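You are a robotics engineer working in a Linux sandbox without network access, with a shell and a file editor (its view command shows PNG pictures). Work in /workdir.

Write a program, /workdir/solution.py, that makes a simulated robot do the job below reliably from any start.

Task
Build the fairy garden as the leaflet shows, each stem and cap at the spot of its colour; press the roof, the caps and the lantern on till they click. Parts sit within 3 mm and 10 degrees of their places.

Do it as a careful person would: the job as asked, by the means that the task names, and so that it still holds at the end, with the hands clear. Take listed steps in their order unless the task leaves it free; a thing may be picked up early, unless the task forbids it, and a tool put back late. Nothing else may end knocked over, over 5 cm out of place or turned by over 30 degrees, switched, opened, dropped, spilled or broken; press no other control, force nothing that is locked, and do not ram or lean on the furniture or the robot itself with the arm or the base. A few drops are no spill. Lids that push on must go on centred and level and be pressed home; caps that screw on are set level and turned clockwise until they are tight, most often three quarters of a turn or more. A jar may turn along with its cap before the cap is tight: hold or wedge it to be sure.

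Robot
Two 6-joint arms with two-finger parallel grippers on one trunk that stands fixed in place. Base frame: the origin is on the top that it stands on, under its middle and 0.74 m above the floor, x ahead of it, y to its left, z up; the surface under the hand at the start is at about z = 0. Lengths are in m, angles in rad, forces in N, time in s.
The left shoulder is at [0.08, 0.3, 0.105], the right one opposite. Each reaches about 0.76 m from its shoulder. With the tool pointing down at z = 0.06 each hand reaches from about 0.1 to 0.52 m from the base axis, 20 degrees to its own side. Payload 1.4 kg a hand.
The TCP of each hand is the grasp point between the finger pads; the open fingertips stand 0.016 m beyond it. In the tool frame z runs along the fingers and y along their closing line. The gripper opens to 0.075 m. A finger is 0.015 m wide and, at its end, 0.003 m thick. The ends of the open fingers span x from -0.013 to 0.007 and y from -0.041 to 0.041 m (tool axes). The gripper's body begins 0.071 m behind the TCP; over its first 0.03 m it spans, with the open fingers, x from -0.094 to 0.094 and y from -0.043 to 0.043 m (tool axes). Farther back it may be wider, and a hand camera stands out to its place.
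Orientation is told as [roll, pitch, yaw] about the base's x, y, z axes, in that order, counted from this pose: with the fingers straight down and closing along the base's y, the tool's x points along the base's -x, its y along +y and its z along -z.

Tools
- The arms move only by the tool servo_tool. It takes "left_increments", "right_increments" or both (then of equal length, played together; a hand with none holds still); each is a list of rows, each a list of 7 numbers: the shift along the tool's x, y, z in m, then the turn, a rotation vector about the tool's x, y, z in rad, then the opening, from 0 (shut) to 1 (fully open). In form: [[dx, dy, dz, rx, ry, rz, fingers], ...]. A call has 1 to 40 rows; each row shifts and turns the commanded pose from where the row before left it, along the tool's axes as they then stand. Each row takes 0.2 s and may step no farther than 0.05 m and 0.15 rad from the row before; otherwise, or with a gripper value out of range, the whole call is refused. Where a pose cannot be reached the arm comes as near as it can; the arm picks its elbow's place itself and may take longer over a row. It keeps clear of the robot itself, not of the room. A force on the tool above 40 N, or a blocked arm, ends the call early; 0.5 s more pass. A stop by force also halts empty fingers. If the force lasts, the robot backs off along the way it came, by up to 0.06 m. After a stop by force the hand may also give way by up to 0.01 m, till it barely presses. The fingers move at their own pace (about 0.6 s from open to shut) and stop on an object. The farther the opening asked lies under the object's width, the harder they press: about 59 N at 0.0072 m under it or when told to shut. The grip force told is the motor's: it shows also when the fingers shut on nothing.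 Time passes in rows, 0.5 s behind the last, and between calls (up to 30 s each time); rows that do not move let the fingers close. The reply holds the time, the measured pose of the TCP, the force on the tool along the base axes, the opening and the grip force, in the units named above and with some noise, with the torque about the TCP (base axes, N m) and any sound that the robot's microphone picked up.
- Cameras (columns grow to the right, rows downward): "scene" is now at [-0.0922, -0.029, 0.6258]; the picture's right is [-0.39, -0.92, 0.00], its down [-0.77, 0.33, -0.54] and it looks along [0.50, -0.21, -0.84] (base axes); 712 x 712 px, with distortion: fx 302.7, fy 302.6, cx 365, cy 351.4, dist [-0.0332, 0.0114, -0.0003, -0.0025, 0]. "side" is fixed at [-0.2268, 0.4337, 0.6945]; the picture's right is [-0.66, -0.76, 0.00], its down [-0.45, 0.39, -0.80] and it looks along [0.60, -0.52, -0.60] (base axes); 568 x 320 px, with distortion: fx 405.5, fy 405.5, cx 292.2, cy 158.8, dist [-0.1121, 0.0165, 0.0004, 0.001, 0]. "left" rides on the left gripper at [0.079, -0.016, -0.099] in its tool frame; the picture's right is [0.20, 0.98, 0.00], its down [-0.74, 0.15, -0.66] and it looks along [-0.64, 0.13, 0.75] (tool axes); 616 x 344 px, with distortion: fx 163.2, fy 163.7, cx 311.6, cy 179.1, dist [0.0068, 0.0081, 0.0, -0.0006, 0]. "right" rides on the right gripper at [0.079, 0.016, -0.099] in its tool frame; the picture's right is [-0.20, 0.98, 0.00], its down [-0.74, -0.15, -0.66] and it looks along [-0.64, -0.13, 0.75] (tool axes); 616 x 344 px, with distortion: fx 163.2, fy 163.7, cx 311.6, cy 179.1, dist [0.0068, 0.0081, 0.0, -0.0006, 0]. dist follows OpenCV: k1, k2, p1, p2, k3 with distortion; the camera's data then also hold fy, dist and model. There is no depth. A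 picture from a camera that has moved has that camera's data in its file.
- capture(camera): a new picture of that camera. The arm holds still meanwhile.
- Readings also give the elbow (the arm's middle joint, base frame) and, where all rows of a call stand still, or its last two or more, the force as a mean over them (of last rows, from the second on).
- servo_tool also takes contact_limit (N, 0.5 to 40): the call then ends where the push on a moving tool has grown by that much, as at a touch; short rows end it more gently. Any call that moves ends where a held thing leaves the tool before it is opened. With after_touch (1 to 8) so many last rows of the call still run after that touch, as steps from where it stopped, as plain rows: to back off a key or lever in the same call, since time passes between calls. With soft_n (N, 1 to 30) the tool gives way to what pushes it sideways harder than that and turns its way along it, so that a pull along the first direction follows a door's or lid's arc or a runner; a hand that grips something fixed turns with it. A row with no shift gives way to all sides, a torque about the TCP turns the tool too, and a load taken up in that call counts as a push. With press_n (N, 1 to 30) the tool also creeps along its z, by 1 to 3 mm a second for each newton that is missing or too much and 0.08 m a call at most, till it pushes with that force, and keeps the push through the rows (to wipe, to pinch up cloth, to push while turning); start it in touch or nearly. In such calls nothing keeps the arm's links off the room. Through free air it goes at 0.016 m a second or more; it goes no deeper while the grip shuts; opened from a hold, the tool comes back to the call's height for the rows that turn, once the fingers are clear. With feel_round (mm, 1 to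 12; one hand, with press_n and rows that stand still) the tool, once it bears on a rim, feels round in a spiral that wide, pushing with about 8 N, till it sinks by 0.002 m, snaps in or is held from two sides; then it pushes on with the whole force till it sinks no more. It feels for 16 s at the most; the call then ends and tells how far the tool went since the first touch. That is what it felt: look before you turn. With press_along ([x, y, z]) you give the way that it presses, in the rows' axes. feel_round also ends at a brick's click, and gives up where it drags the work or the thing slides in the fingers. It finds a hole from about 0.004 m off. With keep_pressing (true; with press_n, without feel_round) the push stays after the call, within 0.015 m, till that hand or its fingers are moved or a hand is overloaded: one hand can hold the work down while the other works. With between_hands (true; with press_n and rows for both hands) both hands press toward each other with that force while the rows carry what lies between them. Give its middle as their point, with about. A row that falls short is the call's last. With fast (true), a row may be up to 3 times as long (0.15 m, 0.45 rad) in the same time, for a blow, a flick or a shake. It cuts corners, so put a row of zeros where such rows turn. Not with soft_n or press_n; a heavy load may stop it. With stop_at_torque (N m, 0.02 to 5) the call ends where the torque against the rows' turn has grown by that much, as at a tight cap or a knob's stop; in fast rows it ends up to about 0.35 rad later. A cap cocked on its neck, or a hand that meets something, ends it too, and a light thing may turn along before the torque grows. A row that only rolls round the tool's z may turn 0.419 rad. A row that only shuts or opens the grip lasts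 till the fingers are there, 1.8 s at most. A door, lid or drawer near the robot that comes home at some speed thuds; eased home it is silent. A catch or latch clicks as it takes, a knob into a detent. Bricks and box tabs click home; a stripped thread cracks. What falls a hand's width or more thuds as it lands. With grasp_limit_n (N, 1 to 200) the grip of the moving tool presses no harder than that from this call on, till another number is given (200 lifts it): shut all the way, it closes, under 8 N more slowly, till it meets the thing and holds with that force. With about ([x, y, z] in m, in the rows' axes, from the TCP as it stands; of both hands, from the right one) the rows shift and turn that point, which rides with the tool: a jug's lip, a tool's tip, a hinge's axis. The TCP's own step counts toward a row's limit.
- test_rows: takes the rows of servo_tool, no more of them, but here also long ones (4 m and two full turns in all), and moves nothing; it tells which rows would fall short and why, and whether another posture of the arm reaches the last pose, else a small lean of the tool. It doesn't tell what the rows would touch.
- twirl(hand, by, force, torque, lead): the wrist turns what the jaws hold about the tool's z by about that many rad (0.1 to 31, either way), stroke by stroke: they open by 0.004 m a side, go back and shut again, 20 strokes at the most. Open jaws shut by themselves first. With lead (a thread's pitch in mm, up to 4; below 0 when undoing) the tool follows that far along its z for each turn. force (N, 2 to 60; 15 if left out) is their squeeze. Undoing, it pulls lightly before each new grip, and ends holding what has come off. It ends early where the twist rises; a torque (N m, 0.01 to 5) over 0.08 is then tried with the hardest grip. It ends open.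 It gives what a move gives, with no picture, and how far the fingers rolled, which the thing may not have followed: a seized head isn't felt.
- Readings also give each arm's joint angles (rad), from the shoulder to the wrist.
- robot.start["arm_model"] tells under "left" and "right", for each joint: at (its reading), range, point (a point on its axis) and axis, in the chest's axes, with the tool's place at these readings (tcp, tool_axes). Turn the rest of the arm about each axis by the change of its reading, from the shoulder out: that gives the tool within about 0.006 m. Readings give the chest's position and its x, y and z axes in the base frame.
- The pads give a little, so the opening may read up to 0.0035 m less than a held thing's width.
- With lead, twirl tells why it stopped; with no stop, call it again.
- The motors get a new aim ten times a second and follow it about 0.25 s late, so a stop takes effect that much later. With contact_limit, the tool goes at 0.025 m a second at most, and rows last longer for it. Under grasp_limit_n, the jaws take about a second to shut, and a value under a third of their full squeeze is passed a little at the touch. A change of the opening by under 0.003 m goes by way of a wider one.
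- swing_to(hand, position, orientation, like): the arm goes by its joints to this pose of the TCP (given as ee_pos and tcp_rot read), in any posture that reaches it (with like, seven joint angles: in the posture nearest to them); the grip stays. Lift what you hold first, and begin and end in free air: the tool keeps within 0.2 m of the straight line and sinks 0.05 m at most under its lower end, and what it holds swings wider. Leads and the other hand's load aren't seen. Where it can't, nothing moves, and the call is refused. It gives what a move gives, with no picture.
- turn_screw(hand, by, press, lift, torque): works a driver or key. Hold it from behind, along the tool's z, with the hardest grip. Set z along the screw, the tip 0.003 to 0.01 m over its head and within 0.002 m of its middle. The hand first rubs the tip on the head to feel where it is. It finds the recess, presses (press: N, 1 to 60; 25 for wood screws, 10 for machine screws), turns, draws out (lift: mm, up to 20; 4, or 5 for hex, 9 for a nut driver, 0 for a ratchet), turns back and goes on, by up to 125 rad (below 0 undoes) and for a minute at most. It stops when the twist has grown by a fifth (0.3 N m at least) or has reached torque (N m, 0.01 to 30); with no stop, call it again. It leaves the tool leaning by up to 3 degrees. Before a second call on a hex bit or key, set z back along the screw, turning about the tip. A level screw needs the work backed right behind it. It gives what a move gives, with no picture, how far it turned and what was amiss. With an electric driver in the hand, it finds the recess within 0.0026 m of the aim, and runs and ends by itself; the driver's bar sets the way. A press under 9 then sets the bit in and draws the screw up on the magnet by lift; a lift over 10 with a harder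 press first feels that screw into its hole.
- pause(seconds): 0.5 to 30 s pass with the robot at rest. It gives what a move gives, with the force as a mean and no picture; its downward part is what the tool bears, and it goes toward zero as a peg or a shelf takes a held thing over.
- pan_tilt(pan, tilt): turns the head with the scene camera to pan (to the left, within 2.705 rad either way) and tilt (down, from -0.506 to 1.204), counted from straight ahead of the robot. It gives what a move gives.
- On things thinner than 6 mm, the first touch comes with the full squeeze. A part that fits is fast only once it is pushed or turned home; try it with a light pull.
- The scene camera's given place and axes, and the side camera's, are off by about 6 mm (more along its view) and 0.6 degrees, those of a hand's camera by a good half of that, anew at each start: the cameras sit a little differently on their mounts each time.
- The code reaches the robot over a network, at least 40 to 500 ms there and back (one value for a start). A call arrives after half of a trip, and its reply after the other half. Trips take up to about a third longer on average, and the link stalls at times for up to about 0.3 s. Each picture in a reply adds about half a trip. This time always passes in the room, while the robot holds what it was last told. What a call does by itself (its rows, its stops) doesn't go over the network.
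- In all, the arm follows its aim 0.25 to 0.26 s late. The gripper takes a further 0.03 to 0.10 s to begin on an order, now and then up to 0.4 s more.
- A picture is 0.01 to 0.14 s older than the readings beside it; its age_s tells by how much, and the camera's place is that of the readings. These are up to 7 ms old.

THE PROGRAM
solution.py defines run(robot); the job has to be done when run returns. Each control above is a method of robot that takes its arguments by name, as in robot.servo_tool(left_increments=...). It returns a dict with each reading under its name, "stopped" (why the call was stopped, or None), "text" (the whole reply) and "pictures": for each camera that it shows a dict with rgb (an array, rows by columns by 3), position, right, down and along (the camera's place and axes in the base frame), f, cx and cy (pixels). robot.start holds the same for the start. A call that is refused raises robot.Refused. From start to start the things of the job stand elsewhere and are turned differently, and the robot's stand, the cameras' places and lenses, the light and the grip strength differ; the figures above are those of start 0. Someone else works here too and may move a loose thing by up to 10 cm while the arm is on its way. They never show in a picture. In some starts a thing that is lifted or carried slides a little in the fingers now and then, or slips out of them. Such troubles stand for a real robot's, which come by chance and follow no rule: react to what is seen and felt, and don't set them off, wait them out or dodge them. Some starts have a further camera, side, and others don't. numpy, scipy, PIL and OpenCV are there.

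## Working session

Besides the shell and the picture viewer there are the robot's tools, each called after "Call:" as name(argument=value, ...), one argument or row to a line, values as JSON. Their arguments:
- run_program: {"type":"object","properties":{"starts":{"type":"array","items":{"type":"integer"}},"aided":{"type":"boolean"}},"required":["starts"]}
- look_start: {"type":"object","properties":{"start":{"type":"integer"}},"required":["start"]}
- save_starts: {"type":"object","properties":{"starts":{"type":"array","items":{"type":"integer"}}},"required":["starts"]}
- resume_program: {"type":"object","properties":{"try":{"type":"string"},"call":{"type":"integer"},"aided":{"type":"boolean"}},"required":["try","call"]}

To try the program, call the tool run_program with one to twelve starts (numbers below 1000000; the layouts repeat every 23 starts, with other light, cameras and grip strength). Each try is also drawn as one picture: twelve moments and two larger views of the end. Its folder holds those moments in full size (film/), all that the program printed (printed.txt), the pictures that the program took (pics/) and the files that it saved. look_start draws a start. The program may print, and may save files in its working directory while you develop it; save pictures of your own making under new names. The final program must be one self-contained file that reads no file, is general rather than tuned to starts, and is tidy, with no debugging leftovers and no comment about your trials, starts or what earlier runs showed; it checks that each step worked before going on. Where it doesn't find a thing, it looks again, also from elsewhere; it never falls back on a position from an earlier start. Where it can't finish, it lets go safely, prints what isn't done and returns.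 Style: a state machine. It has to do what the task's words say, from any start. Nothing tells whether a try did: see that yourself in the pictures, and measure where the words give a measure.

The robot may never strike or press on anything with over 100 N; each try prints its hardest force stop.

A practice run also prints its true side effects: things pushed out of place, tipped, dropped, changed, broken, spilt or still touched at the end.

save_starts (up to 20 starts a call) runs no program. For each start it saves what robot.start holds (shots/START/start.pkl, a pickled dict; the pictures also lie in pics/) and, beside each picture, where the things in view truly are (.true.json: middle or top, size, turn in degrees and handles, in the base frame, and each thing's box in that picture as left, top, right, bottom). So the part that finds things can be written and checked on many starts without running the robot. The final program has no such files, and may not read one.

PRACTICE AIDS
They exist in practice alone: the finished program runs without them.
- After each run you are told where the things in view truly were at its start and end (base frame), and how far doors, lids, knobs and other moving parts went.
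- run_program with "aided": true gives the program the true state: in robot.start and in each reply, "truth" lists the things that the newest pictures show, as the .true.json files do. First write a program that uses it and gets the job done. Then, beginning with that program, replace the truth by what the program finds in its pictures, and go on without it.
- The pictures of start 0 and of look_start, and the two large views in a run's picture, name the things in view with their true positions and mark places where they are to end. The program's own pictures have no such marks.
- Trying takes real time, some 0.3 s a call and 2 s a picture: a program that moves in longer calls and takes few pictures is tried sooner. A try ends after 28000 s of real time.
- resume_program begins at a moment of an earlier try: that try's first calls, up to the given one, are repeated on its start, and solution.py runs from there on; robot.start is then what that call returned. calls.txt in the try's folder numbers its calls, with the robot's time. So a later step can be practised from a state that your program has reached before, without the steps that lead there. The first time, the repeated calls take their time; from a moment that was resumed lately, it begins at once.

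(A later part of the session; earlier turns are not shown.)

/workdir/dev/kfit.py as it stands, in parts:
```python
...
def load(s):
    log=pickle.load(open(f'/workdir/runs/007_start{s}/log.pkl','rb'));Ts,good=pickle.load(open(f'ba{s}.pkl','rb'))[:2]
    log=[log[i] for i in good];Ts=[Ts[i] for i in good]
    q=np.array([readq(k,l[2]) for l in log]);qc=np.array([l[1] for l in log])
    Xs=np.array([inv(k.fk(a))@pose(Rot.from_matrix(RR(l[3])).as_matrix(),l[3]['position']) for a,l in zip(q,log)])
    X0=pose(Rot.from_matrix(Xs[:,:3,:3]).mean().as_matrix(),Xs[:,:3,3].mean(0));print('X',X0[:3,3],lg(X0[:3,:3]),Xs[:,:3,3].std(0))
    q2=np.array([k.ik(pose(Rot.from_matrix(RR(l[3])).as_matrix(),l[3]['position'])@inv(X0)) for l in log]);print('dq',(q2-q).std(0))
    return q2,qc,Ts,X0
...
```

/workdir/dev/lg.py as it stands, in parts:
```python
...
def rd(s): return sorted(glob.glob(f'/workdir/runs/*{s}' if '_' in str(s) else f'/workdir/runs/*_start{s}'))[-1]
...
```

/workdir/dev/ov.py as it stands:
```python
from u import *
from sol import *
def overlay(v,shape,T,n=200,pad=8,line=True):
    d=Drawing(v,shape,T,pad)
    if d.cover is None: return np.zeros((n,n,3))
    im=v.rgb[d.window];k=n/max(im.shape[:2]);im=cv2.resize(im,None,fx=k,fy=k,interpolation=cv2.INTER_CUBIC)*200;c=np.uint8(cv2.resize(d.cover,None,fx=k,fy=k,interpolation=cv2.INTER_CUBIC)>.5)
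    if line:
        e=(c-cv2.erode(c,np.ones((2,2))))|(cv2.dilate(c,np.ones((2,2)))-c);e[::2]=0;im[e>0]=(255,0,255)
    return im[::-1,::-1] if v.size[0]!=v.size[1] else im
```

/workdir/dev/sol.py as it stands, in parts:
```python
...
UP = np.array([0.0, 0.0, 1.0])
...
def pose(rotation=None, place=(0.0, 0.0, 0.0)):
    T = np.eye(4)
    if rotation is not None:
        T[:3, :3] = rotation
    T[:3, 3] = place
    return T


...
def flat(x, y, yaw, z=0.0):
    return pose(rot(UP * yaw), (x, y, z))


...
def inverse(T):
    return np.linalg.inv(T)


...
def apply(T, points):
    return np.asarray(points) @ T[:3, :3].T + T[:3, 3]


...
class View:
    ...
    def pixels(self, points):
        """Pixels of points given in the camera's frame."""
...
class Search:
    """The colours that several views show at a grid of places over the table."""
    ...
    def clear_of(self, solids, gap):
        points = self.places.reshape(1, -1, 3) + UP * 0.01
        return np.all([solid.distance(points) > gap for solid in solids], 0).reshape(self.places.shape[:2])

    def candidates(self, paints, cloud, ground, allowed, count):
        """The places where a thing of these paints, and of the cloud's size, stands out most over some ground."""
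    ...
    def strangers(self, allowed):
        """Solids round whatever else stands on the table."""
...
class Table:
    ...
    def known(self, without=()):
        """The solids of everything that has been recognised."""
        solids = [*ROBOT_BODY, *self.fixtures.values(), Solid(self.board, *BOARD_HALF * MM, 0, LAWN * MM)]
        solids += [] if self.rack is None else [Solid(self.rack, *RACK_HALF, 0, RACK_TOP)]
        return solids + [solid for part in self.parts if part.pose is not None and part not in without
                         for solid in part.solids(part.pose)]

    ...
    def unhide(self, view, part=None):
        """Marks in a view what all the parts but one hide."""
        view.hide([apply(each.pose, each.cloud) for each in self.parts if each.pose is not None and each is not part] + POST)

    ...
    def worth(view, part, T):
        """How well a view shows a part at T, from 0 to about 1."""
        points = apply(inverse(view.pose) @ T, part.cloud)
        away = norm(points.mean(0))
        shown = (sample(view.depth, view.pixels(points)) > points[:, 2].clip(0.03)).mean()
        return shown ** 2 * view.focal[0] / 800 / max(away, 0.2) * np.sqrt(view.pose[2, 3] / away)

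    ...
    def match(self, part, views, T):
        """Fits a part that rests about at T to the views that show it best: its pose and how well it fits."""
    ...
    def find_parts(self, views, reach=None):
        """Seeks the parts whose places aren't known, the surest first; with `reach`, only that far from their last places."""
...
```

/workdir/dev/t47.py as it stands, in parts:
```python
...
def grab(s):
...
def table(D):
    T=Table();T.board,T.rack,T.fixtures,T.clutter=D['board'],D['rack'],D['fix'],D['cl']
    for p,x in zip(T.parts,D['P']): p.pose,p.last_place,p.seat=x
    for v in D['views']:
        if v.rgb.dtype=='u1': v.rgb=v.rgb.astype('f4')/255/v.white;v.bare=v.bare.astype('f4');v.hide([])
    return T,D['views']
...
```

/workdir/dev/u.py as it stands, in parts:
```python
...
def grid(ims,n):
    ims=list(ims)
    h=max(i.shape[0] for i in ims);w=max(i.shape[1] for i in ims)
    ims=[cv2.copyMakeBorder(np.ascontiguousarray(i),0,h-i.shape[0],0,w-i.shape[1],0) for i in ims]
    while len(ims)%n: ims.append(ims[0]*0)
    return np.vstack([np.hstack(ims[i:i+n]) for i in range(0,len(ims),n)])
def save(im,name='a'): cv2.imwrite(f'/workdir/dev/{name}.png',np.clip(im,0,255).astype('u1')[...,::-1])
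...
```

```bash
cd /workdir; cat src/55_grip.py src/38_parts.py src/36_kit.py
```

```text
# ---------------------------------------------------------------- choosing a grip

GAPS = np.array([0.011, 0.0075, 0.005])
HEADROOM = 0.078


def holds_on(part, start, turns, width, tips):
    """The poses, in a part's frame, in which the tool can close on it where it stands or lies."""
    middle = apply(start, (tips + 0.006) * UP)
    low = max(middle[2] - 0.006, apply(start, part.cloud)[:, 2].min() + 0.0005)
    turns = [turn for turn in np.radians(turns) if abs(np.cos(turn) * start[2, 1]) < 0.05]
    leans = [tool_pose(0, 0, pitch) @ shift(*-PAD) for pitch in np.linspace(0.9, -0.9, 13 if len(turns) > 2 else 37)]
    leans = np.array([shift(z=-apply(T, FINGERTIPS)[:, 2].min()) @ T for T in leans])
    holds = np.reshape([inverse(start) @ flat(*middle[:2], yaw_of(start) + turn, low) @ leans for turn in turns], (-1, 4, 4))
    x, y, z = np.moveaxis(carry(inverse(holds), part.cloud), -1, 0) / MM
    by_fingers = (z < 16) & (x > np.interp(z, FINGER[:, 0], FINGER[:, 1])) & (x < 8)
    return holds[~(by_fingers & (abs(y) > width / MM / 2 + 3)).any(1)]


def way_out(arm, tools, lift, rise):
    """Three postures from low to high: straight up by `lift`, then on up to `rise`, backwards if the tool leans far."""
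    back = -tools[..., :3, 2]
    way = np.array([tools] * 3)
    way[1:, ..., 2, 3] += lift
    way[2, ..., :3, 3] += (rise - lift) * np.where(back[..., 2:] < 0.87, back / np.maximum(back[..., 2:], 0.5), UP)
    q = arm.solve(way)
    q[2, ..., 3] = np.minimum(q[2, ..., 3], arm.chain.high[3] - 0.08)
    return q


def pinch_of(hold):
    """The frame between the pads, with y along their closing line and z along the part."""
    return pose(np.c_[np.cross(hold[:3, 1], UP), hold[:3, 1], UP], apply(hold, PAD))


class Reach:
    """How well an arm can bring its fingers down to each of many poses, round a part of some width, and press there."""

    def __init__(self, arm, tools, width, lift, ground, solids, force=0.0):
        self.arm, self.lift, self.rise = arm, lift, max(HEADROOM - ground, lift + 0.008)
        _, first, index = np.unique(tools.reshape(-1, 16).round(4) + 0, axis=0, return_index=True, return_inverse=True)
        q = way_out(arm, tools.reshape(-1, 4, 4)[first], lift, self.rise)
        margin = arm.chain.margin(q).min(0)
        strain = abs(np.nan_to_num(q[0]) - arm.chain.ZERO) @ [0, 0, 0, 0, 4, 0.5] + 0.1 / np.maximum(margin, 0.04)
        rooms, openings, left = np.full(len(first), -1.0), np.zeros(len(first)), np.flatnonzero(margin > 0.04)
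        for gap in GAPS[::-1]:
            opening = min(width + 2 * gap, FULL_OPENING)
            room = np.minimum(arm.body.room(q[:, left], solids, opening, enough=0.012).min(0), gap - 0.002)
            left, room = left[room > rooms[left]], room[room > rooms[left]]
            rooms[left], openings[left] = room, opening
            left = left[room > gap - 0.0021]
        free = rooms > 0.001
        if force and free.any():
            strain[free] += np.clip(-arm.body.own_room(arm.chain.pressing(q[0, free], force), width) / MM + 2, 0, force)
        scores = np.where(free, -24 / (rooms / MM + 1.5) - strain, -np.inf)
        self.score, self.room, self.opening = (each[index].reshape(tools.shape[:-2]) for each in (scores, rooms, openings))

    def berth(self, *index):
        return Berth(self.arm, self.opening[index], self.lift, self.rise, self.room[index])


class Berth:
    """How the hand comes down to a part, or goes up from it."""

    def __init__(self, arm, opening, lift, rise, room):
        self.arm, self.opening, self.lift, self.rise, self.room = arm, opening, lift, rise, room

    def way(self, tool):
        return way_out(self.arm, tool, self.lift, self.rise)


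class Grip:
    """A way to take a part up and set it down.

    onset, hold: the tool's pose on the part before and after the fingers shut. roll: the turn it is given where it is set.
    """

    def __init__(self, onset, hold, roll, width, pick, place, score):
        self.arm, self.onset, self.hold, self.pinch, self.roll = pick.arm, onset, hold, pinch_of(hold), roll
        self.width, self.pick, self.place, self.score = width, pick, place, score

    def likeness(self, other):
        return (self.arm is other.arm) * np.exp(-(norm(between(self.hold, other.hold)[3:]) / 0.5) ** 2)


def find_grips(arm, part, start, goal, rolls, costs, solids, slant):
    """The grips by which the arm can take the part from a pose to a goal, where it is turned by one of the rolls.

    slant: the angle at which the fingers' closing line stands to the table at first.
    """
    grips, force = [], 0 if goal[2, 3] == 0 else 14 if part.clicks else 5
    for number, (turns, width, tips) in enumerate(part.grips):
        width, tips = width * MM, tips * MM
        lifts = [max(((part.cloud - tips * UP) @ T[..., 2, :3].T).max() + 0.005, 0.025) for T in (start, rolls)]
        holds = holds_on(part, start, turns, width, tips)
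        pinches = np.reshape([pinch_of(hold) for hold in holds], (-1, 4, 4)) if slant else np.eye(4)
        onsets = pinches @ pose(rot([slant, 0, 0])) @ inverse(pinches) @ holds
        pick = Reach(arm, start @ onsets, width, lifts[0], apply(start, part.cloud)[:, 2].min(), solids)
        level = abs(holds[:, :3, 1] @ rolls[:, 2, :3].T) < 0.05
        pairs = np.argwhere(level & np.isfinite(pick.score)[:, None])
        place = Reach(arm, goal @ rolls[pairs[:, 1]] @ holds[pairs[:, 0]], width, lifts[1], goal[2, 3], solids, force)
        pitches = np.arcsin(holds[:, 2, 0])
        ease = pick.score - 3 * abs(pitches + 0.05) - 12 * np.maximum(-pitches - 0.3, 0) ** 2 - 3 * number
        scores = place.score + ease[pairs[:, 0]] - costs[pairs[:, 1]]
        order = np.argsort(-scores)[:np.isfinite(scores).sum()]
        for n in order[np.unique(pairs[order, 0], return_index=True)[1]]:
            i, k = pairs[n]
            grips.append(Grip(onsets[i], holds[i], rolls[k], width, pick.berth(i), place.berth(n), scores[n]))
    return grips


class Mouth:
    """Where the held part would seem to be if it truly sat in its place, as its touches there show."""

    CELL = 0.00025
    OFFSETS = (np.stack(np.indices((65, 65, 49)), -1) - [32, 32, 24]) * CELL

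    def __init__(self, part, ray):
        """ray: the direction in which the camera sees the part, along which it tells least."""
        along = self.OFFSETS @ ray
        across = norm(self.OFFSETS - along[..., None] * ray)
        self.odds = (1 + (along * max(abs(ray[2]), 0.5) / 0.002) ** 2 + (across / 0.001) ** 2) ** -3
        self.part, self.aim, self.misses = part, np.zeros(3), 0

    def touched(self, place, pressed):
        """Takes in where the part seemed to come to rest. Returns the chance that it is in or, if pressed, home."""
        def near(height):
            return 0.9 / (1 + ((z - height) / 0.7) ** 2) ** 2

        lead, z = self.part.lead / MM, (place[2] - self.OFFSETS[..., 2]) / MM
        fits = 0.9 * np.exp(-(norm(place[:2] - self.OFFSETS[..., :2]) / (self.part.play + 0.0002)) ** 3)
        partway = ((z > -0.5) & (z < lead - 1)) / lead
        inside = self.odds * (fits + 0.02) * (0.85 * near(0) + 0.15 * partway if pressed else partway)
        self.odds = inside + self.odds * ((1 - fits) * near(lead - 0.3) + 0.0002)
        chance = inside[z < (3 if pressed else lead)].sum() / self.odds.sum()
        self.odds /= self.odds.sum()
        return chance

    def aim_anew(self, aside=False):
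        """Aims at the likeliest place or, to learn the height of the rim, beside it."""
        best = blur(self.odds.sum(2), 0.7 * self.part.play / self.CELL).argmax()
        self.aim = np.r_[self.OFFSETS[:, :, 0, :2].reshape(-1, 2)[best] + 0.0025 * aside, (self.odds * self.OFFSETS[..., 2]).sum()]
        self.odds = ndimage.gaussian_filter(self.odds, 0.6)
        self.misses += 1

# ---------------------------------------------------------------- the parts and their places

ALL_ROUND = range(0, 360, 15)
SLOT_DEPTH = 7
RACK_HALF, RACK_FLOOR, RACK_TOP = (0.034, 0.073), 0.005, 0.013
RACK_SLOTS = [shift(0, y, RACK_FLOOR) for y in (-0.06, -0.02, 0.02, 0.06)]
RACK = rack_shape()

# The share of a picture's contrast that a part's plain shape explains, where it is not about 0.62.
USUAL_FITS = {"lamp post": 0.8, "stump": 0.78, "upper storey": 0.75, "tea light": 0.72, "bridge": 0.7, "lantern": 0.68,
              "short stem": 0.52, "door": 0.5, "fence": 0.5}


class Part:
    """One part of the kit, and what is known of it.

    place: x, y and height over the lawn of its underside, once it is seated.
    lead: how far above that it first meets its peg, ring or slot.
    grips: the turns (degrees) in which the fingers may close on it, its width there, and the fingertips' height.
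    period: the turn (degrees) after which it looks the same; 0 if it is round.
    after: the part that has to be seated first.
    """

    def __init__(self, name, shape, paints, place, lead, grips, period=0, after=None, clicks=False, racked=False):
        self.name, self.shape, self.paints, self.grips = name, shape, paints, grips
        self.goal = shift(place[0] * MM, place[1] * MM, (LAWN + place[2]) * MM)
        self.lead, self.period, self.after, self.clicks, self.racked = lead * MM, period, after, clicks, racked
        self.rolls = np.array([flat(0, 0, np.radians(turn)) for turn in range(0, 360, period or 15)])
        corners = shape.corners.reshape(-1, 3)
        self.cloud = corners[np.unique((corners / 0.005).round(), axis=0, return_index=True)[1]]
        self.height, self.radius = corners[:, 2].max(), norm(corners[:, :2]).max()
        self.flat_sided = racked or period == 180
        self.usual_fit = USUAL_FITS.get(name, 0.62)
        self.play = 0.0006 if self.flat_sided or place[:2] == COTTAGE and self.radius > 0.01 else 0.001
        self.middle = UP * np.average(shape.centres[:, 2], weights=shape.areas)
        self.rests, self.brink = self.balance()
        self.pose = self.last_place = self.seat = None
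        self.failures, self.moves = [], 0

    def tipped(self, angle):
        """Its pose on the table when it is tipped about its x axis."""
        T = pose(rot([angle, 0, 0])) @ shift(*-self.middle)
        return shift(z=-apply(T, self.shape.corners)[..., 2].min()) @ T

    def balance(self):
        """The angles by which it can be tipped and stay so, and the least angle from which it tips over."""
        angles = np.radians(np.arange(120 if self.racked else 181))
        heights = np.array([apply(self.tipped(angle), self.middle)[2] for angle in angles])
        rests = angles[(heights == ndimage.minimum_filter1d(heights, 41, mode="mirror")) | (angles == 0)]
        return np.union1d(rests, -rests * (self.name == "door")), angles[np.argmax(np.diff(heights) < 0)]

    def stands(self):
        return tilt_of(self.pose) < 0.1

    def lose(self):
        if self.pose is not None:
            self.last_place = self.pose[:3, 3] * [1, 1, 0]
        self.pose = self.seat = None

    def solids(self, T):
        if self.flat_sided:
            return [Solid(T, *self.shape.corners.max((0, 1))[:2], 0, self.height)]
        heights, radii = self.shape.corners[..., 2], norm(self.shape.corners[..., :2])
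        slim = radii[heights > 0.6 * self.height].max()
        return [Solid(T, 0, 0, self.radius, heights[radii > slim + MM].max(initial=0) + 0.004), Solid(T, 0, 0, slim, self.height)]


def kit():
    """The parts of each step of the leaflet."""
    def round_grip(width, tips):
        return [(ALL_ROUND, width, tips)]

    door = Part("door", door_shape(), ["teal"], (*DOOR_SLOT, -SLOT_DEPTH), SLOT_DEPTH,
                [((90, 270), 23.8, 13), ((0, 180), 4.6, 25)], period=360, racked=True)
    light = Part("tea light", tea_light_shape(), ["white", "flame"], (*COTTAGE, 0), 6, round_grip(34, 7.5))
    lower = Part("lower storey", lower_storey_shape(), ["cream", "cream inside"], (*COTTAGE, 0), 6,
                 round_grip(55, 18), period=360, after=light)
    upper = Part("upper storey", upper_storey_shape(), ["pink", "pink inside"], (*COTTAGE, 39), 7,
                 round_grip(48, 17), period=360, after=lower)
    roof = Part("roof", roof_shape(), ["red"], (*COTTAGE, 70), 7, round_grip(18.4, 42) + round_grip(32.8, -5),
                after=upper, clicks=True)
    pot = Part("chimney pot", chimney_pot_shape(), ["clay", "clay inside"], (*COTTAGE, 126), 8, round_grip(16.6, 4), after=roof)
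    post = Part("lamp post", lamp_post_shape(), ["iron"], (*SPOTS["black"], 0), 10, round_grip(13, 30))
    stems, tops = [], [Part("lantern", lantern_shape(), ["iron", "pane"], (*SPOTS["black"], 58), 7,
                            [(range(0, 360, 60), 19.4, 4)], period=60, after=post, clicks=True)]
    for size, top, colour, radius in (("tall", 52, "purple", 20), ("medium", 38, "yellow", 17.5), ("short", 24, "blue", 15)):
        stems.append(Part(size + " stem", stem_shape(top, colour), ["cream", "brass"], (*SPOTS[colour], 0), 10, round_grip(15, top / 2)))
        tops.append(Part(colour + " cap", cap_shape(radius, colour), [colour], (*SPOTS[colour], top), 7,
                         round_grip(2 * radius, 1.5), after=stems[-1], clicks=True))
    stump = Part("stump", stump_shape(), ["bark", "sawn"], (*SPOTS["brown"], 0), 10, round_grip(26.5, 6))
    bridge = Part("bridge", bridge_shape(), ["wood", "rail"], (*np.mean(BRIDGE_SLOTS, 0), -SLOT_DEPTH), SLOT_DEPTH,
                  [((0, 180), 20, 12), ((90, 270), 56, 3)], period=180)
    fences = [Part("fence", fence_shape(), ["white"], (*slot, -SLOT_DEPTH), SLOT_DEPTH,
                   [((0, 180), 4.6, 15), ((90, 270), 43.4, 13)], period=180, racked=True) for slot in FENCE_SLOTS]
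    return [[door, light], [lower], [upper], [roof], [pot], [post, *stems], tops, [stump, bridge], fences]


# ---------------------------------------------------------------- the kit

BORE = [(0, 0, None), (3.6, 0, "hole")]


def painted(paint, *profile):
    return [(radius, height, paint) for radius, height in profile]


def peg(foot, length=7):
    return painted("brass", (3, foot + length - 1), (2, foot + length), (0, foot + length))


def windows(radius, height, *degrees):
    profile = [(6, 0, None), (6, 0.8, "frame"), (4.7, 0.8, "frame"), (0, 0.8, "pane")]
    return [face for angle in degrees for face in boss(profile, radius, height, angle)]


def door_shape():
    across, up = circle(20)[10::-1].T * 11.9
    return Shape(slab(across, 0, 27 + up, -2.3, 2.3, "teal"), boss([(1.9, 0, None), (0, 0.6, "brass")], 2.3, 21, 0))


def tea_light_shape():
    return Shape(lathe(painted("white", (0, 0), (16, 0), (17, 1), (17, 15), (16, 16), (2, 16))
                       + painted("flame", (3.7, 22.5), (2, 29), (0, 33))))


def lower_storey_shape():
    wall = lathe(painted("cream", (22.1, 0), (25.5, 0), (27.8, 8), (27.6, 20), (27.3, 28), (25.8, 46), (22.1, 46))
                 + painted("cream inside", (22.1, 28), (22.1, 20), (22.1, 0)), 32)
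    middles = np.array([corners.mean(0) for corners, _ in wall])
    doorway = (middles[:, 1] < 0) & (np.hypot(middles[:, 0], np.maximum(middles[:, 2] - 17, 0)) < 9.5)
    return Shape([face for face, gap in zip(wall, doorway) if not gap], windows(26.8, 28, -70, 70))


def upper_storey_shape():
    return Shape(lathe(painted("pink inside", (17, 0), (20.5, 0), (21, 7))
                       + painted("pink", (25.7, 7), (23.8, 22), (23.3, 37), (17, 37))
                       + painted("pink inside", (17, 0)), 32), windows(23.4, 24, 0, 120, 240))


def roof_shape():
    return Shape(lathe(painted("cream", (0, 0), (16.4, 0), (16.4, 8.2))
                       + painted("red", (42.2, 8.2), (42, 12), (40.1, 18), (36.1, 24), (30.3, 30), (20, 36.3), (9.2, 39.5))
                       + painted("stone", (9.2, 56), (3, 56)) + peg(56, 8), 32))


def chimney_pot_shape():
    return Shape(lathe(BORE + painted("clay", (8.3, 0), (8.3, 3), (7.4, 4), (7, 15), (8.3, 16), (8.3, 20), (5.5, 20))
                       + painted("clay inside", (5.5, 12), (0, 12)), 16))


def stem_shape(top, colour):
    return Shape(lathe(BORE + painted("cream", (9.3, 0), (11, 4), (7.3, 14), (7.2, top - 5.6))
                       + painted(colour, (7.2, top - 2.2)) + painted("cream", (6.8, top), (3, top)) + peg(top), 16))


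def lamp_post_shape():
    return Shape(lathe(BORE + painted("iron", (11.3, 0), (11.3, 2.7), (6.9, 9.5), (5.5, 16), (5.3, 54), (6.7, 56),
                                      (6.7, 58), (3, 58)) + peg(58), 16))


def cap_shape(radius, colour):
    dome = circle(20)[:6] * (radius, 0.75 * radius) + (0, 8)
    return Shape(lathe(BORE + painted(colour, (radius - 1, 0), (radius, 1), *dome)))


def lantern_shape():
    body = lathe(BORE + painted("iron", (9.8, 0), (9.8, 3), (9.4, 3)) + painted("pane", (9.4, 16))
                 + painted("iron", (11.2, 16), (11.2, 18), (1.3, 26.4), (0, 26.4)), 6)
    bar = slab([8.8, 10.2], 3, 16, -0.5, 0.5, "iron")
    return Shape(body + [(apply(flat(0, 0, np.radians(angle)), corners), paint)
                         for angle in range(30, 360, 60) for corners, paint in bar])


def stump_shape():
    return Shape(lathe(BORE + painted("bark", (14.9, 0), (13.2, 6.5), (12.7, 20), (11.9, 20)) + painted("sawn", (0, 20))))


def bridge_shape():
    def arch(x):
        return 19.9 - 7.8 * (x / 28) ** 2

    x = np.linspace(-27.8, 27.8, 11)
    deck = slab(x, arch(x) - 1.8, arch(x), -10, 10, "wood")
    feet = slab([-28, -18], 0, 11, -10, 10, "stone") + slab([18, 28], 0, 11, -10, 10, "stone")
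    rails = []
    for y in (-9.1, 9.1):
        rails += slab(x, arch(x) + 9.2, arch(x) + 10.8, y - 0.8, y + 0.8, "rail")
        for post in range(-26, 27, 13):
            rails += slab([post - 0.8, post + 0.8], arch(post), arch(post) + 9.2, y - 0.8, y + 0.8, "rail")
    return Shape(deck + feet, rails)


def fence_shape():
    faces = []
    for x in np.arange(-2, 3) * 9.45:
        faces += slab([x - 2.8, x, x + 2.8], 0, [28.3, 31.2, 28.3], -2.3, 2.3, "white")
    for x in np.arange(-2, 2) * 9.45:
        faces += slab([x + 2.8, x + 6.65], 0, 8, -2.3, 2.3, "white") + slab([x + 2.8, x + 6.65], 19, 22, -1, 1, "white")
    return Shape(faces)



def rack_shape():
    block = slab(np.linspace(-73, 73, 9), 0, 13, -34, 34, "rack")
    return Shape([(apply(flat(0, 0, np.pi / 2), corners), paint) for corners, paint in block])
```

```bash
cd /workdir; cat src/50_arm.py; cat dev/t47.py; cat dev/rec.py; cat build.sh
```

```text
# ---------------------------------------------------------------- moving a soft arm

class Trouble(Exception):
    """A step didn't work out."""


def leeway(aside, up, tilt, turn):
    """Turns a pose's offset into shares of what is allowed, which is given in millimetres and degrees."""
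    return np.diag(np.diag(sigmas(aside, aside, up, tilt, tilt, turn)) ** -0.5)


class Arm:
    """Drives one arm by joint angles, making up for the friction in its joints."""

    # How far a joint trails its aim: by itself, for each N m that it bears, and after a brisk move.
    FRICTION = np.array([[7, 2, 9, 8, 11, 13], [0, 3.7, 2, 3.4, 0, 0], [0, 0, 2, 8, 6, 5]]) / 1000
    DROOP = np.array([0, 2.3, 3.4, 0, 0, 0]) / 1000
    RUN_UP = np.array([10, 10, 11, 12, 12, 12]) / 1000
    SCATTER = np.array([1, 1, 1.3, 1, 0.7, 1]) / 1000
    PLAY = 0.0015

    def __init__(self, robot, side):
        self.robot, self.side = robot, side
        self.chain = Chain(side, robot.start["arm_model"][side]["range"])
        self.body = Body(self.chain)
        self.q, self.lag, self.clicked = None, np.zeros(6), False
        self.read(robot.start)
        self.aim, self.rows_left, self.grip = self.chain.forward(self.q), 0, FULL_OPENING
        self.trim = np.zeros((2, 6))
        self.lens = View(robot.start["pictures"][side])
        self.white = self.lens.white
        self.chain.mount = inverse(self.chain.forward(self.q)) @ self.lens.told
        self.hand = inverse(self.chain.mount)
        self.mark_hand(self.lens)
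        self.sightings, self.calibrated = [], False

    def read(self, reply):
        """Takes in a reply; the joint angles are sharpened by the finer reading of the tool's pose."""
        q = np.delete(reply[self.side + "_joint angles"], 2)
        told = tool_pose(reply[self.side + "_ee_pos"], *reply[self.side + "_tcp_rot"])
        T = self.chain.forward(q)
        weights = np.array([6, 6, 6, 1, 1, 1])
        gap = np.r_[told[:3, 3] - T[:3, 3], rotvec(told[:3, :3] @ T[:3, :3].T)] * weights
        J = self.chain.jacobian(q) * weights[:, None]
        q += np.linalg.solve(J.T @ J + np.eye(6), J.T @ gap)
        if self.q is not None:
            self.lag = np.where(abs(q - self.q) > 1.5 * self.PLAY, np.sign(q - self.q), self.lag)
        self.q, self.opening = q, reply[self.side + "_opening"]
        self.clicked |= "snap" in str(reply.get("heard"))
        self.force = np.array(reply[self.side + "_contact_force"])  #dev

    def tool(self, q=None):
        """Where the fingers truly are, now or at the joint angles q."""
        return (self.chain.camera(self.q, self.lag) if q is None else self.chain.camera(q)) @ self.hand

    def solve(self, T):
        """Joint angles that truly bring the fingers to T (one pose or many); NaN out of reach."""
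        q = self.chain.backward(T)
        for _ in range(3):
            known = np.nan_to_num(q)
            q = self.chain.backward(T @ inverse(self.tool(known)) @ self.chain.forward(known)) + 0 * q[..., 1:2]
        return q

    def anchor(self):
        """Gives the arm a known aim where it stands: rows count from the last aim, and their errors add up."""
        q = np.clip(self.q - self.DROOP, self.chain.low + 0.03, self.chain.high - 0.03)
        aim = self.chain.forward(q)
        angles = Rotation.from_matrix(aim[:3, :3] @ TOOL_DOWN).as_euler("xyz")
        try:
            self.read(self.robot.swing_to(hand=self.side, position=aim[:3, 3].tolist(), orientation=angles.tolist(),
                                          like=np.insert(q, 2, 0).tolist()))
            self.aim, self.rows_left = aim, 40
        except self.robot.Refused:
            self.rows_left = 1

    def send(self, aims):
        """Runs through joint aims; raises Trouble where the robot stops the arm."""
        rows = []
        for q in aims:
            T = self.chain.forward(np.clip(q - self.DROOP, self.chain.low + 0.01, self.chain.high - 0.01))
            whole = between(self.aim, T)
            for left in range(int(max(norm(whole[:3]) / 0.049, norm(whole[3:]) / 0.148)) + 1, 0, -1):
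                row = (between(self.aim, T) / left).round(4)
                rows.append(row.tolist() + [self.grip / FULL_OPENING])
                self.aim = self.aim @ step(row)
        self.rows_left -= len(rows)
        for first in range(0, len(rows), 40):
            reply = self.robot.servo_tool(**{self.side + "_increments": rows[first:first + 40]})
            self.read(reply)
            if reply["stopped"] or "out of reach" in reply["text"]:
                self.aim, self.rows_left = self.chain.forward(self.q), 0
                if reply["stopped"]:
                    raise Trouble(reply["stopped"])
                self.anchor()
                break

    def drag(self, q, pace=1.0):
        """How far the joints trail their aims when they come up to q by steps of `pace`."""
        alone, by_load, by_pace = self.FRICTION
        return alone + by_load * abs(self.chain.burden(q)) + by_pace * np.minimum(abs(pace) / 0.02, 1)

    def follow(self, path):
        """Runs through joint angles, each joint's aim leading it by its friction."""
        if self.rows_left <= 0:
            self.anchor()
        aims, last, lead = [], self.q, np.zeros(6)
        for q in path:
            lead = np.clip(lead + (q - last) / 0.003, -1, 1)
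            aims.append(q + lead * self.drag(q, q - last))
            last = q
        self.send(aims + [aims[-1], aims[-1], last])
        self.lag = np.where(abs(lead) == 1, lead, self.lag)
        LOG("follow", e=self.q - last, lead=lead, q=last)  #dev
        if norm(between(self.chain.forward(last), self.chain.forward(self.q))[:3]) > 0.014:
            raise Trouble("the arm was held up")

    def line(self, T, pace=0.015, start=None):
        """Joint angles along the straight way to T."""
        start = self.tool(self.q) if start is None else start
        whole = between(start, T)
        count = int(max(norm(whole[:3]) / pace, norm(whole[3:]) / 0.12)) + 1
        path = self.solve(np.array([start @ step(whole * (i + 1) / count) for i in range(count)]))
        if self.chain.margin(path).min() < 0:
            raise Trouble("out of reach")
        return list(path)

    def rise(self, height, pace):
        """Joint angles that lift the tool: straight up where the arm can, else by the shoulder alone."""
        path, count = [self.q], int(height / pace) + 1
        for _ in range(count):
            q = self.solve(shift(z=height / count) @ self.tool(path[-1]))
            free = self.chain.margin(q) > 0.02 and self.body.own_room(q, self.opening) > 0
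            path.append(q if free else path[-1] - height / count * self.arc(PAD)[1])
        return path[1:]

    def sweep(self, start, goal):
        """Joint angles along the straight way in joint space."""
        tools = self.chain.forward(np.linspace(start, goal, 9))
        steps = np.array([between(a, b) for a, b in zip(tools, tools[1:])])
        count = int(8 * max(norm(steps[:, :3]).max() / 0.04, norm(steps[:, 3:]).max() / 0.13)) + 1
        return list(np.linspace(start, goal, count + 1)[1:])

    def arc(self, point):
        """How a point of the tool moves while the shoulder alone lowers it by one unit, and the shoulder's turn for that."""
        way = self.chain.jacobian(self.q, point)[:3, 1]
        return way / -way[2], np.eye(6)[1] / -way[2]

    def dip(self, depth, point):
        """Lowers the tool softly by the shoulder alone, while friction holds the other joints."""
        turn = self.arc(point)[1]
        aims = [self.q + turn * each + np.sign(turn) * self.drag(self.q) for each in np.linspace(0.002, depth, 5)]
        self.send(aims + aims[-1:])

    def push(self, force, point):
        """Presses a point of the tool straight down."""
        aim = self.chain.pressing(self.q, force, point)
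        self.send([(self.q + aim) / 2, aim, aim])

    def relax(self):
        self.send([self.q, self.q])

    def settle(self, T, weights, point=(0.0, 0.0, 0.0), rounds=4):
        """Nudges a few joints at a time, each with a run-up from above, till a point of the tool is where T puts it.

        Returns the share of the leeway by which it is still off.
        """
        for left in range(rounds, -1, -1):
            now = self.tool()
            gap = weights @ np.r_[apply(T, point) - apply(now, point), rotvec(T[:3, :3] @ now[:3, :3].T)]
            if abs(gap).max() < 1 or not left:
                return abs(gap).max()
            if self.rows_left <= 0:
                self.anchor()
            J = self.chain.jacobian(self.q, point)
            choices = np.indices([2] * 6).reshape(6, -1).T[1:]
            effects = weights @ J * choices[:, None]
            turns = np.linalg.pinv(effects) @ gap
            rests = abs(gap - (effects @ turns[..., None])[..., 0])
            best = np.argmin((0.3 * rests ** 2 + 8 * np.maximum(rests - 0.7, 0) ** 2 + effects ** 2 @ self.SCATTER ** 2).sum(1))
            way = choices[best] * np.where(J[2] > 0.01, -1, 1)
            goal = self.q + turns[best] + choices[best] * (way - self.lag) * self.chain.errors[15:21]
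            index, drag = ((way > 0).astype(int), np.arange(6)), self.drag(self.q)
            back, ahead = goal - way * (drag + self.RUN_UP + abs(self.trim[index])), goal + way * (drag + self.trim[index])
            before = self.q  #dev
            self.send([back, back, ahead, ahead, ahead, goal])
            self.lag = np.where(way, way, self.lag)
            LOG("nudge", gap=gap, way=way, wanted=goal - before, e=self.q - goal, trim=self.trim[index], q=goal)  #dev
            self.trim[index] = np.clip(self.trim[index] + 0.4 * way * (goal - self.q), -0.007, 0.007)

        self.grip = float(opening)
        self.send([self.q] * 5)

    def picture(self):
        """A new view of the hand camera, with what the hand hides marked in it."""
        view = View(self.robot.capture(camera=self.side)["pictures"][self.side], self.white)
        self.white = view.white
        view.q, view.lag = self.chain.backward(view.told @ inverse(self.chain.mount)), self.lag
        view.pose = self.chain.camera(view.q, view.lag)
        self.mark_hand(view)
        return view

    def mark_hand(self, view):
        hand = Drawing(view, hand_shape(self.opening), view.pose @ self.hand, 3, fine=1)
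        view.bare[hand.window] = cv2.erode(hand.depth, np.ones((5, 5)))
        view.hide([])
# collects the arguments of find_parts from a recorded try
from lg import *
import types
def grab(s):
    f=f'/tmp/fp{s}.pkl'
    if os.path.exists(f): return pickle.load(open(f,'rb'))
    d=rd(s);m=types.ModuleType('m');exec(compile(open(d+'/solution.py').read().split('# dev tail')[0],'m','exec'),m.__dict__)
    L=log(d);seeks=[i for i,e in enumerate(L) if e['tag']=='state' and e['state'] in('seek','survey')]
    stop=next((e['call'] for e in L[seeks[:6][-1]+1:] if e['tag']=='state'),None)
    R=Replay(d,stop and stop+1,strict=True);m.print=lambda *a:None;m.LOG=lambda *a,**k:None;out=[];fp=m.Table.find_parts
    def g(T,views,reach=None):
        V=[]
        for v in views:
            w=View.__new__(View);w.__dict__.update({a:b for a,b in v.__dict__.items() if a not in('depth','free')});w.rgb=np.uint8(np.round(v.rgb*v.white*255));w.bare=v.bare.astype('f2');V.append(w)
        cv=lambda s:Solid(s.pose,*s.half[:2],s.radius,s.half[2],-s.half[2])
        out.append(dict(n=R.n,views=V,reach=reach,board=T.board,rack=T.rack,fix={a:cv(s) for a,s in T.fixtures.items()},cl=[cv(s) for s in T.clutter],P=[(p.pose,p.last_place,p.seat) for p in T.parts]));fp(T,views,reach)
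    m.Table.find_parts=g
    try: m.run(R)
    except End: pass
    pickle.dump(out,open(f,'wb'));return out
def table(D):
    T=Table();T.board,T.rack,T.fixtures,T.clutter=D['board'],D['rack'],D['fix'],D['cl']
    for p,x in zip(T.parts,D['P']): p.pose,p.last_place,p.seat=x
    for v in D['views']:
        if v.rgb.dtype=='u1': v.rgb=v.rgb.astype('f4')/255/v.white;v.bare=v.bare.astype('f4');v.hide([])
    return T,D['views']
if __name__=='__main__':
  for s in sys.argv[1].split(','):
    for D in grab(s):
        T,V=table(D);got=[];sol.LOG=lambda tag,**k:got.append(k) if tag=='found' else None
        t=time.time();T.find_parts(V,D['reach'])
        print(s,D['n'],D['reach'],'%.0fs'%(time.time()-t),len(got),[(g['name'],round(float(g['quality']),2),g['T'][:3,3].round(3),round(np.degrees(tilt_of(g['T'])))) for g in got if len(got)<5 or g['quality']<.7],'missing',[p.name for p in T.parts if p.pose is None],flush=True)
# dev tail: records every call (without pixels) so that a try can be replayed offline
import pickle as _pk,time as _tm,traceback as _tb
_run=run;_CAP=2000
class Recorder:
    def __init__(s,robot):
        s.r=robot;s.start=robot.start;s.Refused=robot.Refused;s.f=open('rec.pkl','wb');s.n=0;s.put('start',{},robot.start)
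    def put(s,name,kw,r):
        r=dict(r);r['pictures']={k:{a:b for a,b in p.items() if a!='rgb'} for k,p in (r.get('pictures') or {}).items()}
        _pk.dump((s.n,name,kw,r),s.f);s.f.flush();s.n+=1
        if r.get('clock',0)>_CAP: raise TimeoutError()
    def __getattr__(s,name):
        def f(**kw):
            try: r=getattr(s.r,name)(**kw)
            except s.Refused as e: s.put(name,kw,dict(refused=str(e),text=str(e),stopped=None));raise
            s.put(name,kw,r);return r
        return f
def LOG(tag,**k): _pk.dump(dict(k,tag=tag,call=_R.n-1),_L);_L.flush()
def run(robot):
    globals()['_L']=open('log.pkl','wb')
    t=_tm.process_time();R=Recorder(robot);globals()['_R']=R
    try: _run(R)
    except TimeoutError: print('cap')
    except Exception: print(_tb.format_exc()[-500:])
    print('cpu %.0f calls %d'%(_tm.process_time()-t,R.n))
#!/bin/bash
# ./build.sh            -> final solution.py (lines ending in #dev are dropped);  ./build.sh tail.py -> with a development tail
cd /workdir; (cat src/*.py; echo; echo "def LOG(*a, **k): pass") > dev/sol.py
if [ $# = 0 ]; then cat src/*.py | grep -v '#dev$' > solution.py; else cp dev/sol.py solution.py; fi
for t in "$@"; do echo >> solution.py; cat dev/$t >> solution.py; done
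```

```bash
cd /workdir/dev; export OMP_NUM_THREADS=1 OPENBLAS_NUM_THREADS=1; cat lg.py | head -80; cat u.py; cat > t48.py <<'E'
from t47 import *
D=grab('122')[0];T,V=table(D)
tr=[t for t in pickle.load(open(rd('122')+'/rec.pkl','rb'))[3]['truth']]
for t in tr: print(t['name'],t.get('middle') or t.get('top'))
print(T.board[:3,3])
E
python t48.py
```

```text
from ld import *
import sys,re
def log(d):
    f=open(d+'/log.pkl','rb');out=[]
    while 1:
        try: out.append(pickle.load(f))
        except Exception: return out
def mm(A,B):
    v=between(A,B);return '(%.1f %.1f %.1f|%.1f %.1f %.1f)'%(*v[:3]*1000,*np.degrees(v[3:]))
def rd(s): return sorted(glob.glob(f'/workdir/runs/*{s}' if '_' in str(s) else f'/workdir/runs/*_start{s}'))[-1]
def show(d,only=None):
    out='';name=None
    for e in log(d):
        t=e['tag']
        if t=='state': name=e['name'];st=e['state']
        if only and not any(o in str(name) for o in only): continue
        if t=='grip':
            H=e['hold'];out+=f"\n{e['call']} {e['name']} {e['side'][0]} s{e['score']:.0f} p{np.arcsin(H[2,0]):.2f} t{np.degrees(np.arctan2(-H[0,1],H[1,1])):.0f} r{e['rooms'][0]*1e3:.0f}/{e['rooms'][1]*1e3:.0f}"+(' STOP' if e['spot'] is not None else '')
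        if t=='review' and (e['quality']<.55 or norm(e['T'][:3,3]-e['old'][:3,3])>.005): out+=f" [rev {e['name']} q{e['quality']:.2f} {norm(e['T'][:3,3]-e['old'][:3,3])*1000:.0f}mm]"
        if t=='grasp' and only: out+=f" G o{e['opening']*1000:.1f}"+mm(e['old'],e['tool'])
        if t=='measure' and only: out+=f" M{e['call']} q{e['quality']:.2f}"+mm(e['old']@e['pinch'],e['T']@e['pinch'])
        if t=='probe': out+=f" {e['sunk']*1000:.1f}"+('<%.1f,%.1f>'%tuple(e['landing'][:2]*1000) if only else '')
        if t=='press': out+=f" F{e['asked']}/{e['at'][2]*1000:.1f}"+('C' if e['clicked'] else '')
        if t=='seated' and (only or norm(e['at'])>.003): out+=" S(%.1f %.1f %.1f)"%tuple(e['at']*1000)
        if t=='verify' and (only or e['quality']<.6 or norm(between(e['old'],e['T'])[:3])>.002): out+=f" V q{e['quality']:.2f}"+mm(e['old'],e['T'])
        if t=='trouble': out+=f" !{e['call']} {st} {e['text'][:20]}"
    print(d[-12:],out if only else out.replace('\n',' | '))
def replay(d,hook,stop=None,own=True):
    """runs the try's own program on its recording; hook(tag,data,locals,call)"""
    import types
    m=types.ModuleType('m');src=open(d+'/solution.py' if own else '/workdir/dev/sol.py').read().split('# dev tail')[0];exec(compile(src,'m','exec'),m.__dict__)
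    R=Replay(d,stop,strict=True);m.print=lambda *a:None
    m.LOG=lambda tag,**k:hook(tag,k,sys._getframe(1).f_locals,R.n-1)
    try: m.run(R)
    except End: pass
from ov import overlay
def label(im,t):
    im=np.ascontiguousarray(np.clip(im,0,255).astype('u1'));cv2.putText(im,str(t),(2,12),0,.42,(255,255,0));return im
if __name__=='__main__':
    for s in sys.argv[1].split(','): show(rd(s),sys.argv[2:])
import pickle,cv2,numpy as np,json,glob
from scipy.spatial.transform import Rotation as Rot
np.set_printoptions(precision=4,suppress=True,linewidth=170)
def start(s): return pickle.load(open(f'/workdir/shots/{s}/start.pkl','rb'))
def truth(s):
    seen={}
    for f in glob.glob(f'/workdir/shots/{s}/pics/*.true.json'):
        for t in json.load(open(f))['things']: seen[(t['name'],tuple(t['centre']))]=t
    return list(seen.values())
def K(p): return np.array([[p['f'],0,p['cx']],[0,p['fy'],p['cy']],[0,0,1]])
def RR(p): return np.array([p['right'],p['down'],p['along']]).T
def ray(p,uv):
    x=cv2.undistortPoints(np.array([[uv]],float),K(p),np.array(p['dist']))[0,0]
    d=RR(p)@np.r_[x,1]; return d/np.linalg.norm(d)
def tri(obs):
    A=np.zeros((3,3));b=np.zeros(3)
    for p,uv in obs:
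        d=ray(p,uv);M=np.eye(3)-np.outer(d,d);A+=M;b+=M@p['position']
    return np.linalg.solve(A,b)
def onz(p,uv,z):
    d=ray(p,uv); return p['position']+d*(z-p['position'][2])/d[2]
def grid(ims,n):
    ims=list(ims)
    h=max(i.shape[0] for i in ims);w=max(i.shape[1] for i in ims)
    ims=[cv2.copyMakeBorder(np.ascontiguousarray(i),0,h-i.shape[0],0,w-i.shape[1],0) for i in ims]
    while len(ims)%n: ims.append(ims[0]*0)
    return np.vstack([np.hstack(ims[i:i+n]) for i in range(0,len(ims),n)])
def save(im,name='a'): cv2.imwrite(f'/workdir/dev/{name}.png',np.clip(im,0,255).astype('u1')[...,::-1])
def last(n=1): return sorted(glob.glob('/workdir/runs/*'),key=lambda s:int(s.split('/')[-1].split('_')[0]))[-n]
garden base None
electric tea light None
lower storey None
upper storey None
chimney pot None
cottage door None
picket fence None
picket fence None
picket fence None
tall stem None
medium stem None
short stem None
lamp post None
tree stump None
little bridge None
cottage roof None
[ 0.2587 -0.3394  0.    ]
```

```bash
cd /workdir/dev; export OMP_NUM_THREADS=1 OPENBLAS_NUM_THREADS=1; cat > t48.py <<'E'
from t47 import *
D=grab('122')[0];T,V=table(D)
tr={t['name']:t for t in pickle.load(open(rd('122')+'/rec.pkl','rb'))[3]['truth']}
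print(tr['lamp post']['centre'],tr['garden base']['centre'],T.board[:3,3])
T.find_parts(V,None)
for p in T.parts:
    if 'stem' in p.name or 'post' in p.name: print(p.name,p.pose if p.pose is None else p.pose[:3,3],tr[p.name]['centre'])
post=[p for p in T.parts if p.name=='lamp post'][0]
c=np.array(tr['lamp post']['centre'])+T.board[:3,3]-tr['garden base']['centre'];c[2]=0
post.pose=None
for v in V: T.unhide(v)
G=flat(*c[:2],-np.pi/2)
print([round(float(T.worth(v,post,G)),2) for v in V])
print(T.match(post,V,G))
S=Search(V,T.board);print(S.candidates(post.paints,post.cloud,0,S.clear_of(T.known(),.006),14))
print([(s.pose[:2,3],s.half) for s in S.strangers(S.clear_of(T.known(),.016)) if s.half[:2].min()>.03])
vs=sorted(V,key=lambda v:-T.worth(v,post,G))[:4]
ims=[]
for v in vs:
    u=v.pixels(apply(inverse(v.pose),c+UP*.03));im=cv2.getRectSubPix(np.float32(v.rgb*v.white*255),(120,120),tuple(map(float,u)));ims.append(cv2.resize(im,None,fx=3,fy=3))
save(grid(ims,4))
E
python t48.py
```

```text
[0.481, -0.531, 0.033] [0.259, -0.336, 0.015] [ 0.2587 -0.3394  0.    ]
lamp post None [0.481, -0.531, 0.033]
tall stem [ 0.479  -0.4727  0.    ] [0.476, -0.473, 0.03]
medium stem [ 0.4377 -0.4896  0.    ] [0.436, -0.487, 0.023]
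short stem [ 0.4672 -0.6519  0.    ] [0.465, -0.65, 0.016]
[0.04, 0.23, 0.39, 0.07, 0.33, 0.0, 0.09, 0.45, 0.32, 0.17, 0.14, 0.0, 0.0, 0.0, 0.14, 0.0]
(array([[ 0.    ,  1.    ,  0.    ,  0.4845],
       [-1.    ,  0.    ,  0.    , -0.5332],
       [ 0.    ,  0.    ,  1.    ,  0.    ],
       [ 0.    ,  0.    ,  0.    ,  1.    ]]), np.float32(0.78522456))
[array([0.424 , 0.1166, 0.    ]), array([0.432 , 0.1726, 0.    ]), array([0.416 , 0.0646, 0.    ]), array([0.412 , 0.2166, 0.    ]), array([ 0.104 , -0.3154,  0.    ]), array([ 0.016 , -0.3154,  0.    ]), array([0.46  , 0.1286, 0.    ]), array([ 0.504 , -0.5434,  0.    ]), array([ 0.52  , -0.5954,  0.    ]), array([0.468 , 0.0726, 0.    ]), array([0.048 , 0.1926, 0.    ]), array([ 0.06  , -0.0154,  0.    ]), array([ 0.14  , -0.2314,  0.    ]), array([ 0.136 , -0.4394,  0.    ])]
[(array([0.352 , 0.1286]), array([0.09 , 0.094, 0.005])), (array([0.35  , 0.1286]), array([0.09 , 0.092, 0.008])), (array([0.35  , 0.1286]), array([0.09 , 0.092, 0.012])), (array([0.348 , 0.1286]), array([0.09 , 0.09 , 0.017])), (array([0.346 , 0.1286]), array([0.09 , 0.088, 0.023])), (array([0.3482, 0.1249]), array([0.0905, 0.0865, 0.035 ])), (array([0.342 , 0.1246]), array([0.086, 0.084, 0.05 ])), (array([0.334 , 0.1186]), array([0.08 , 0.072, 0.06 ]))]
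```

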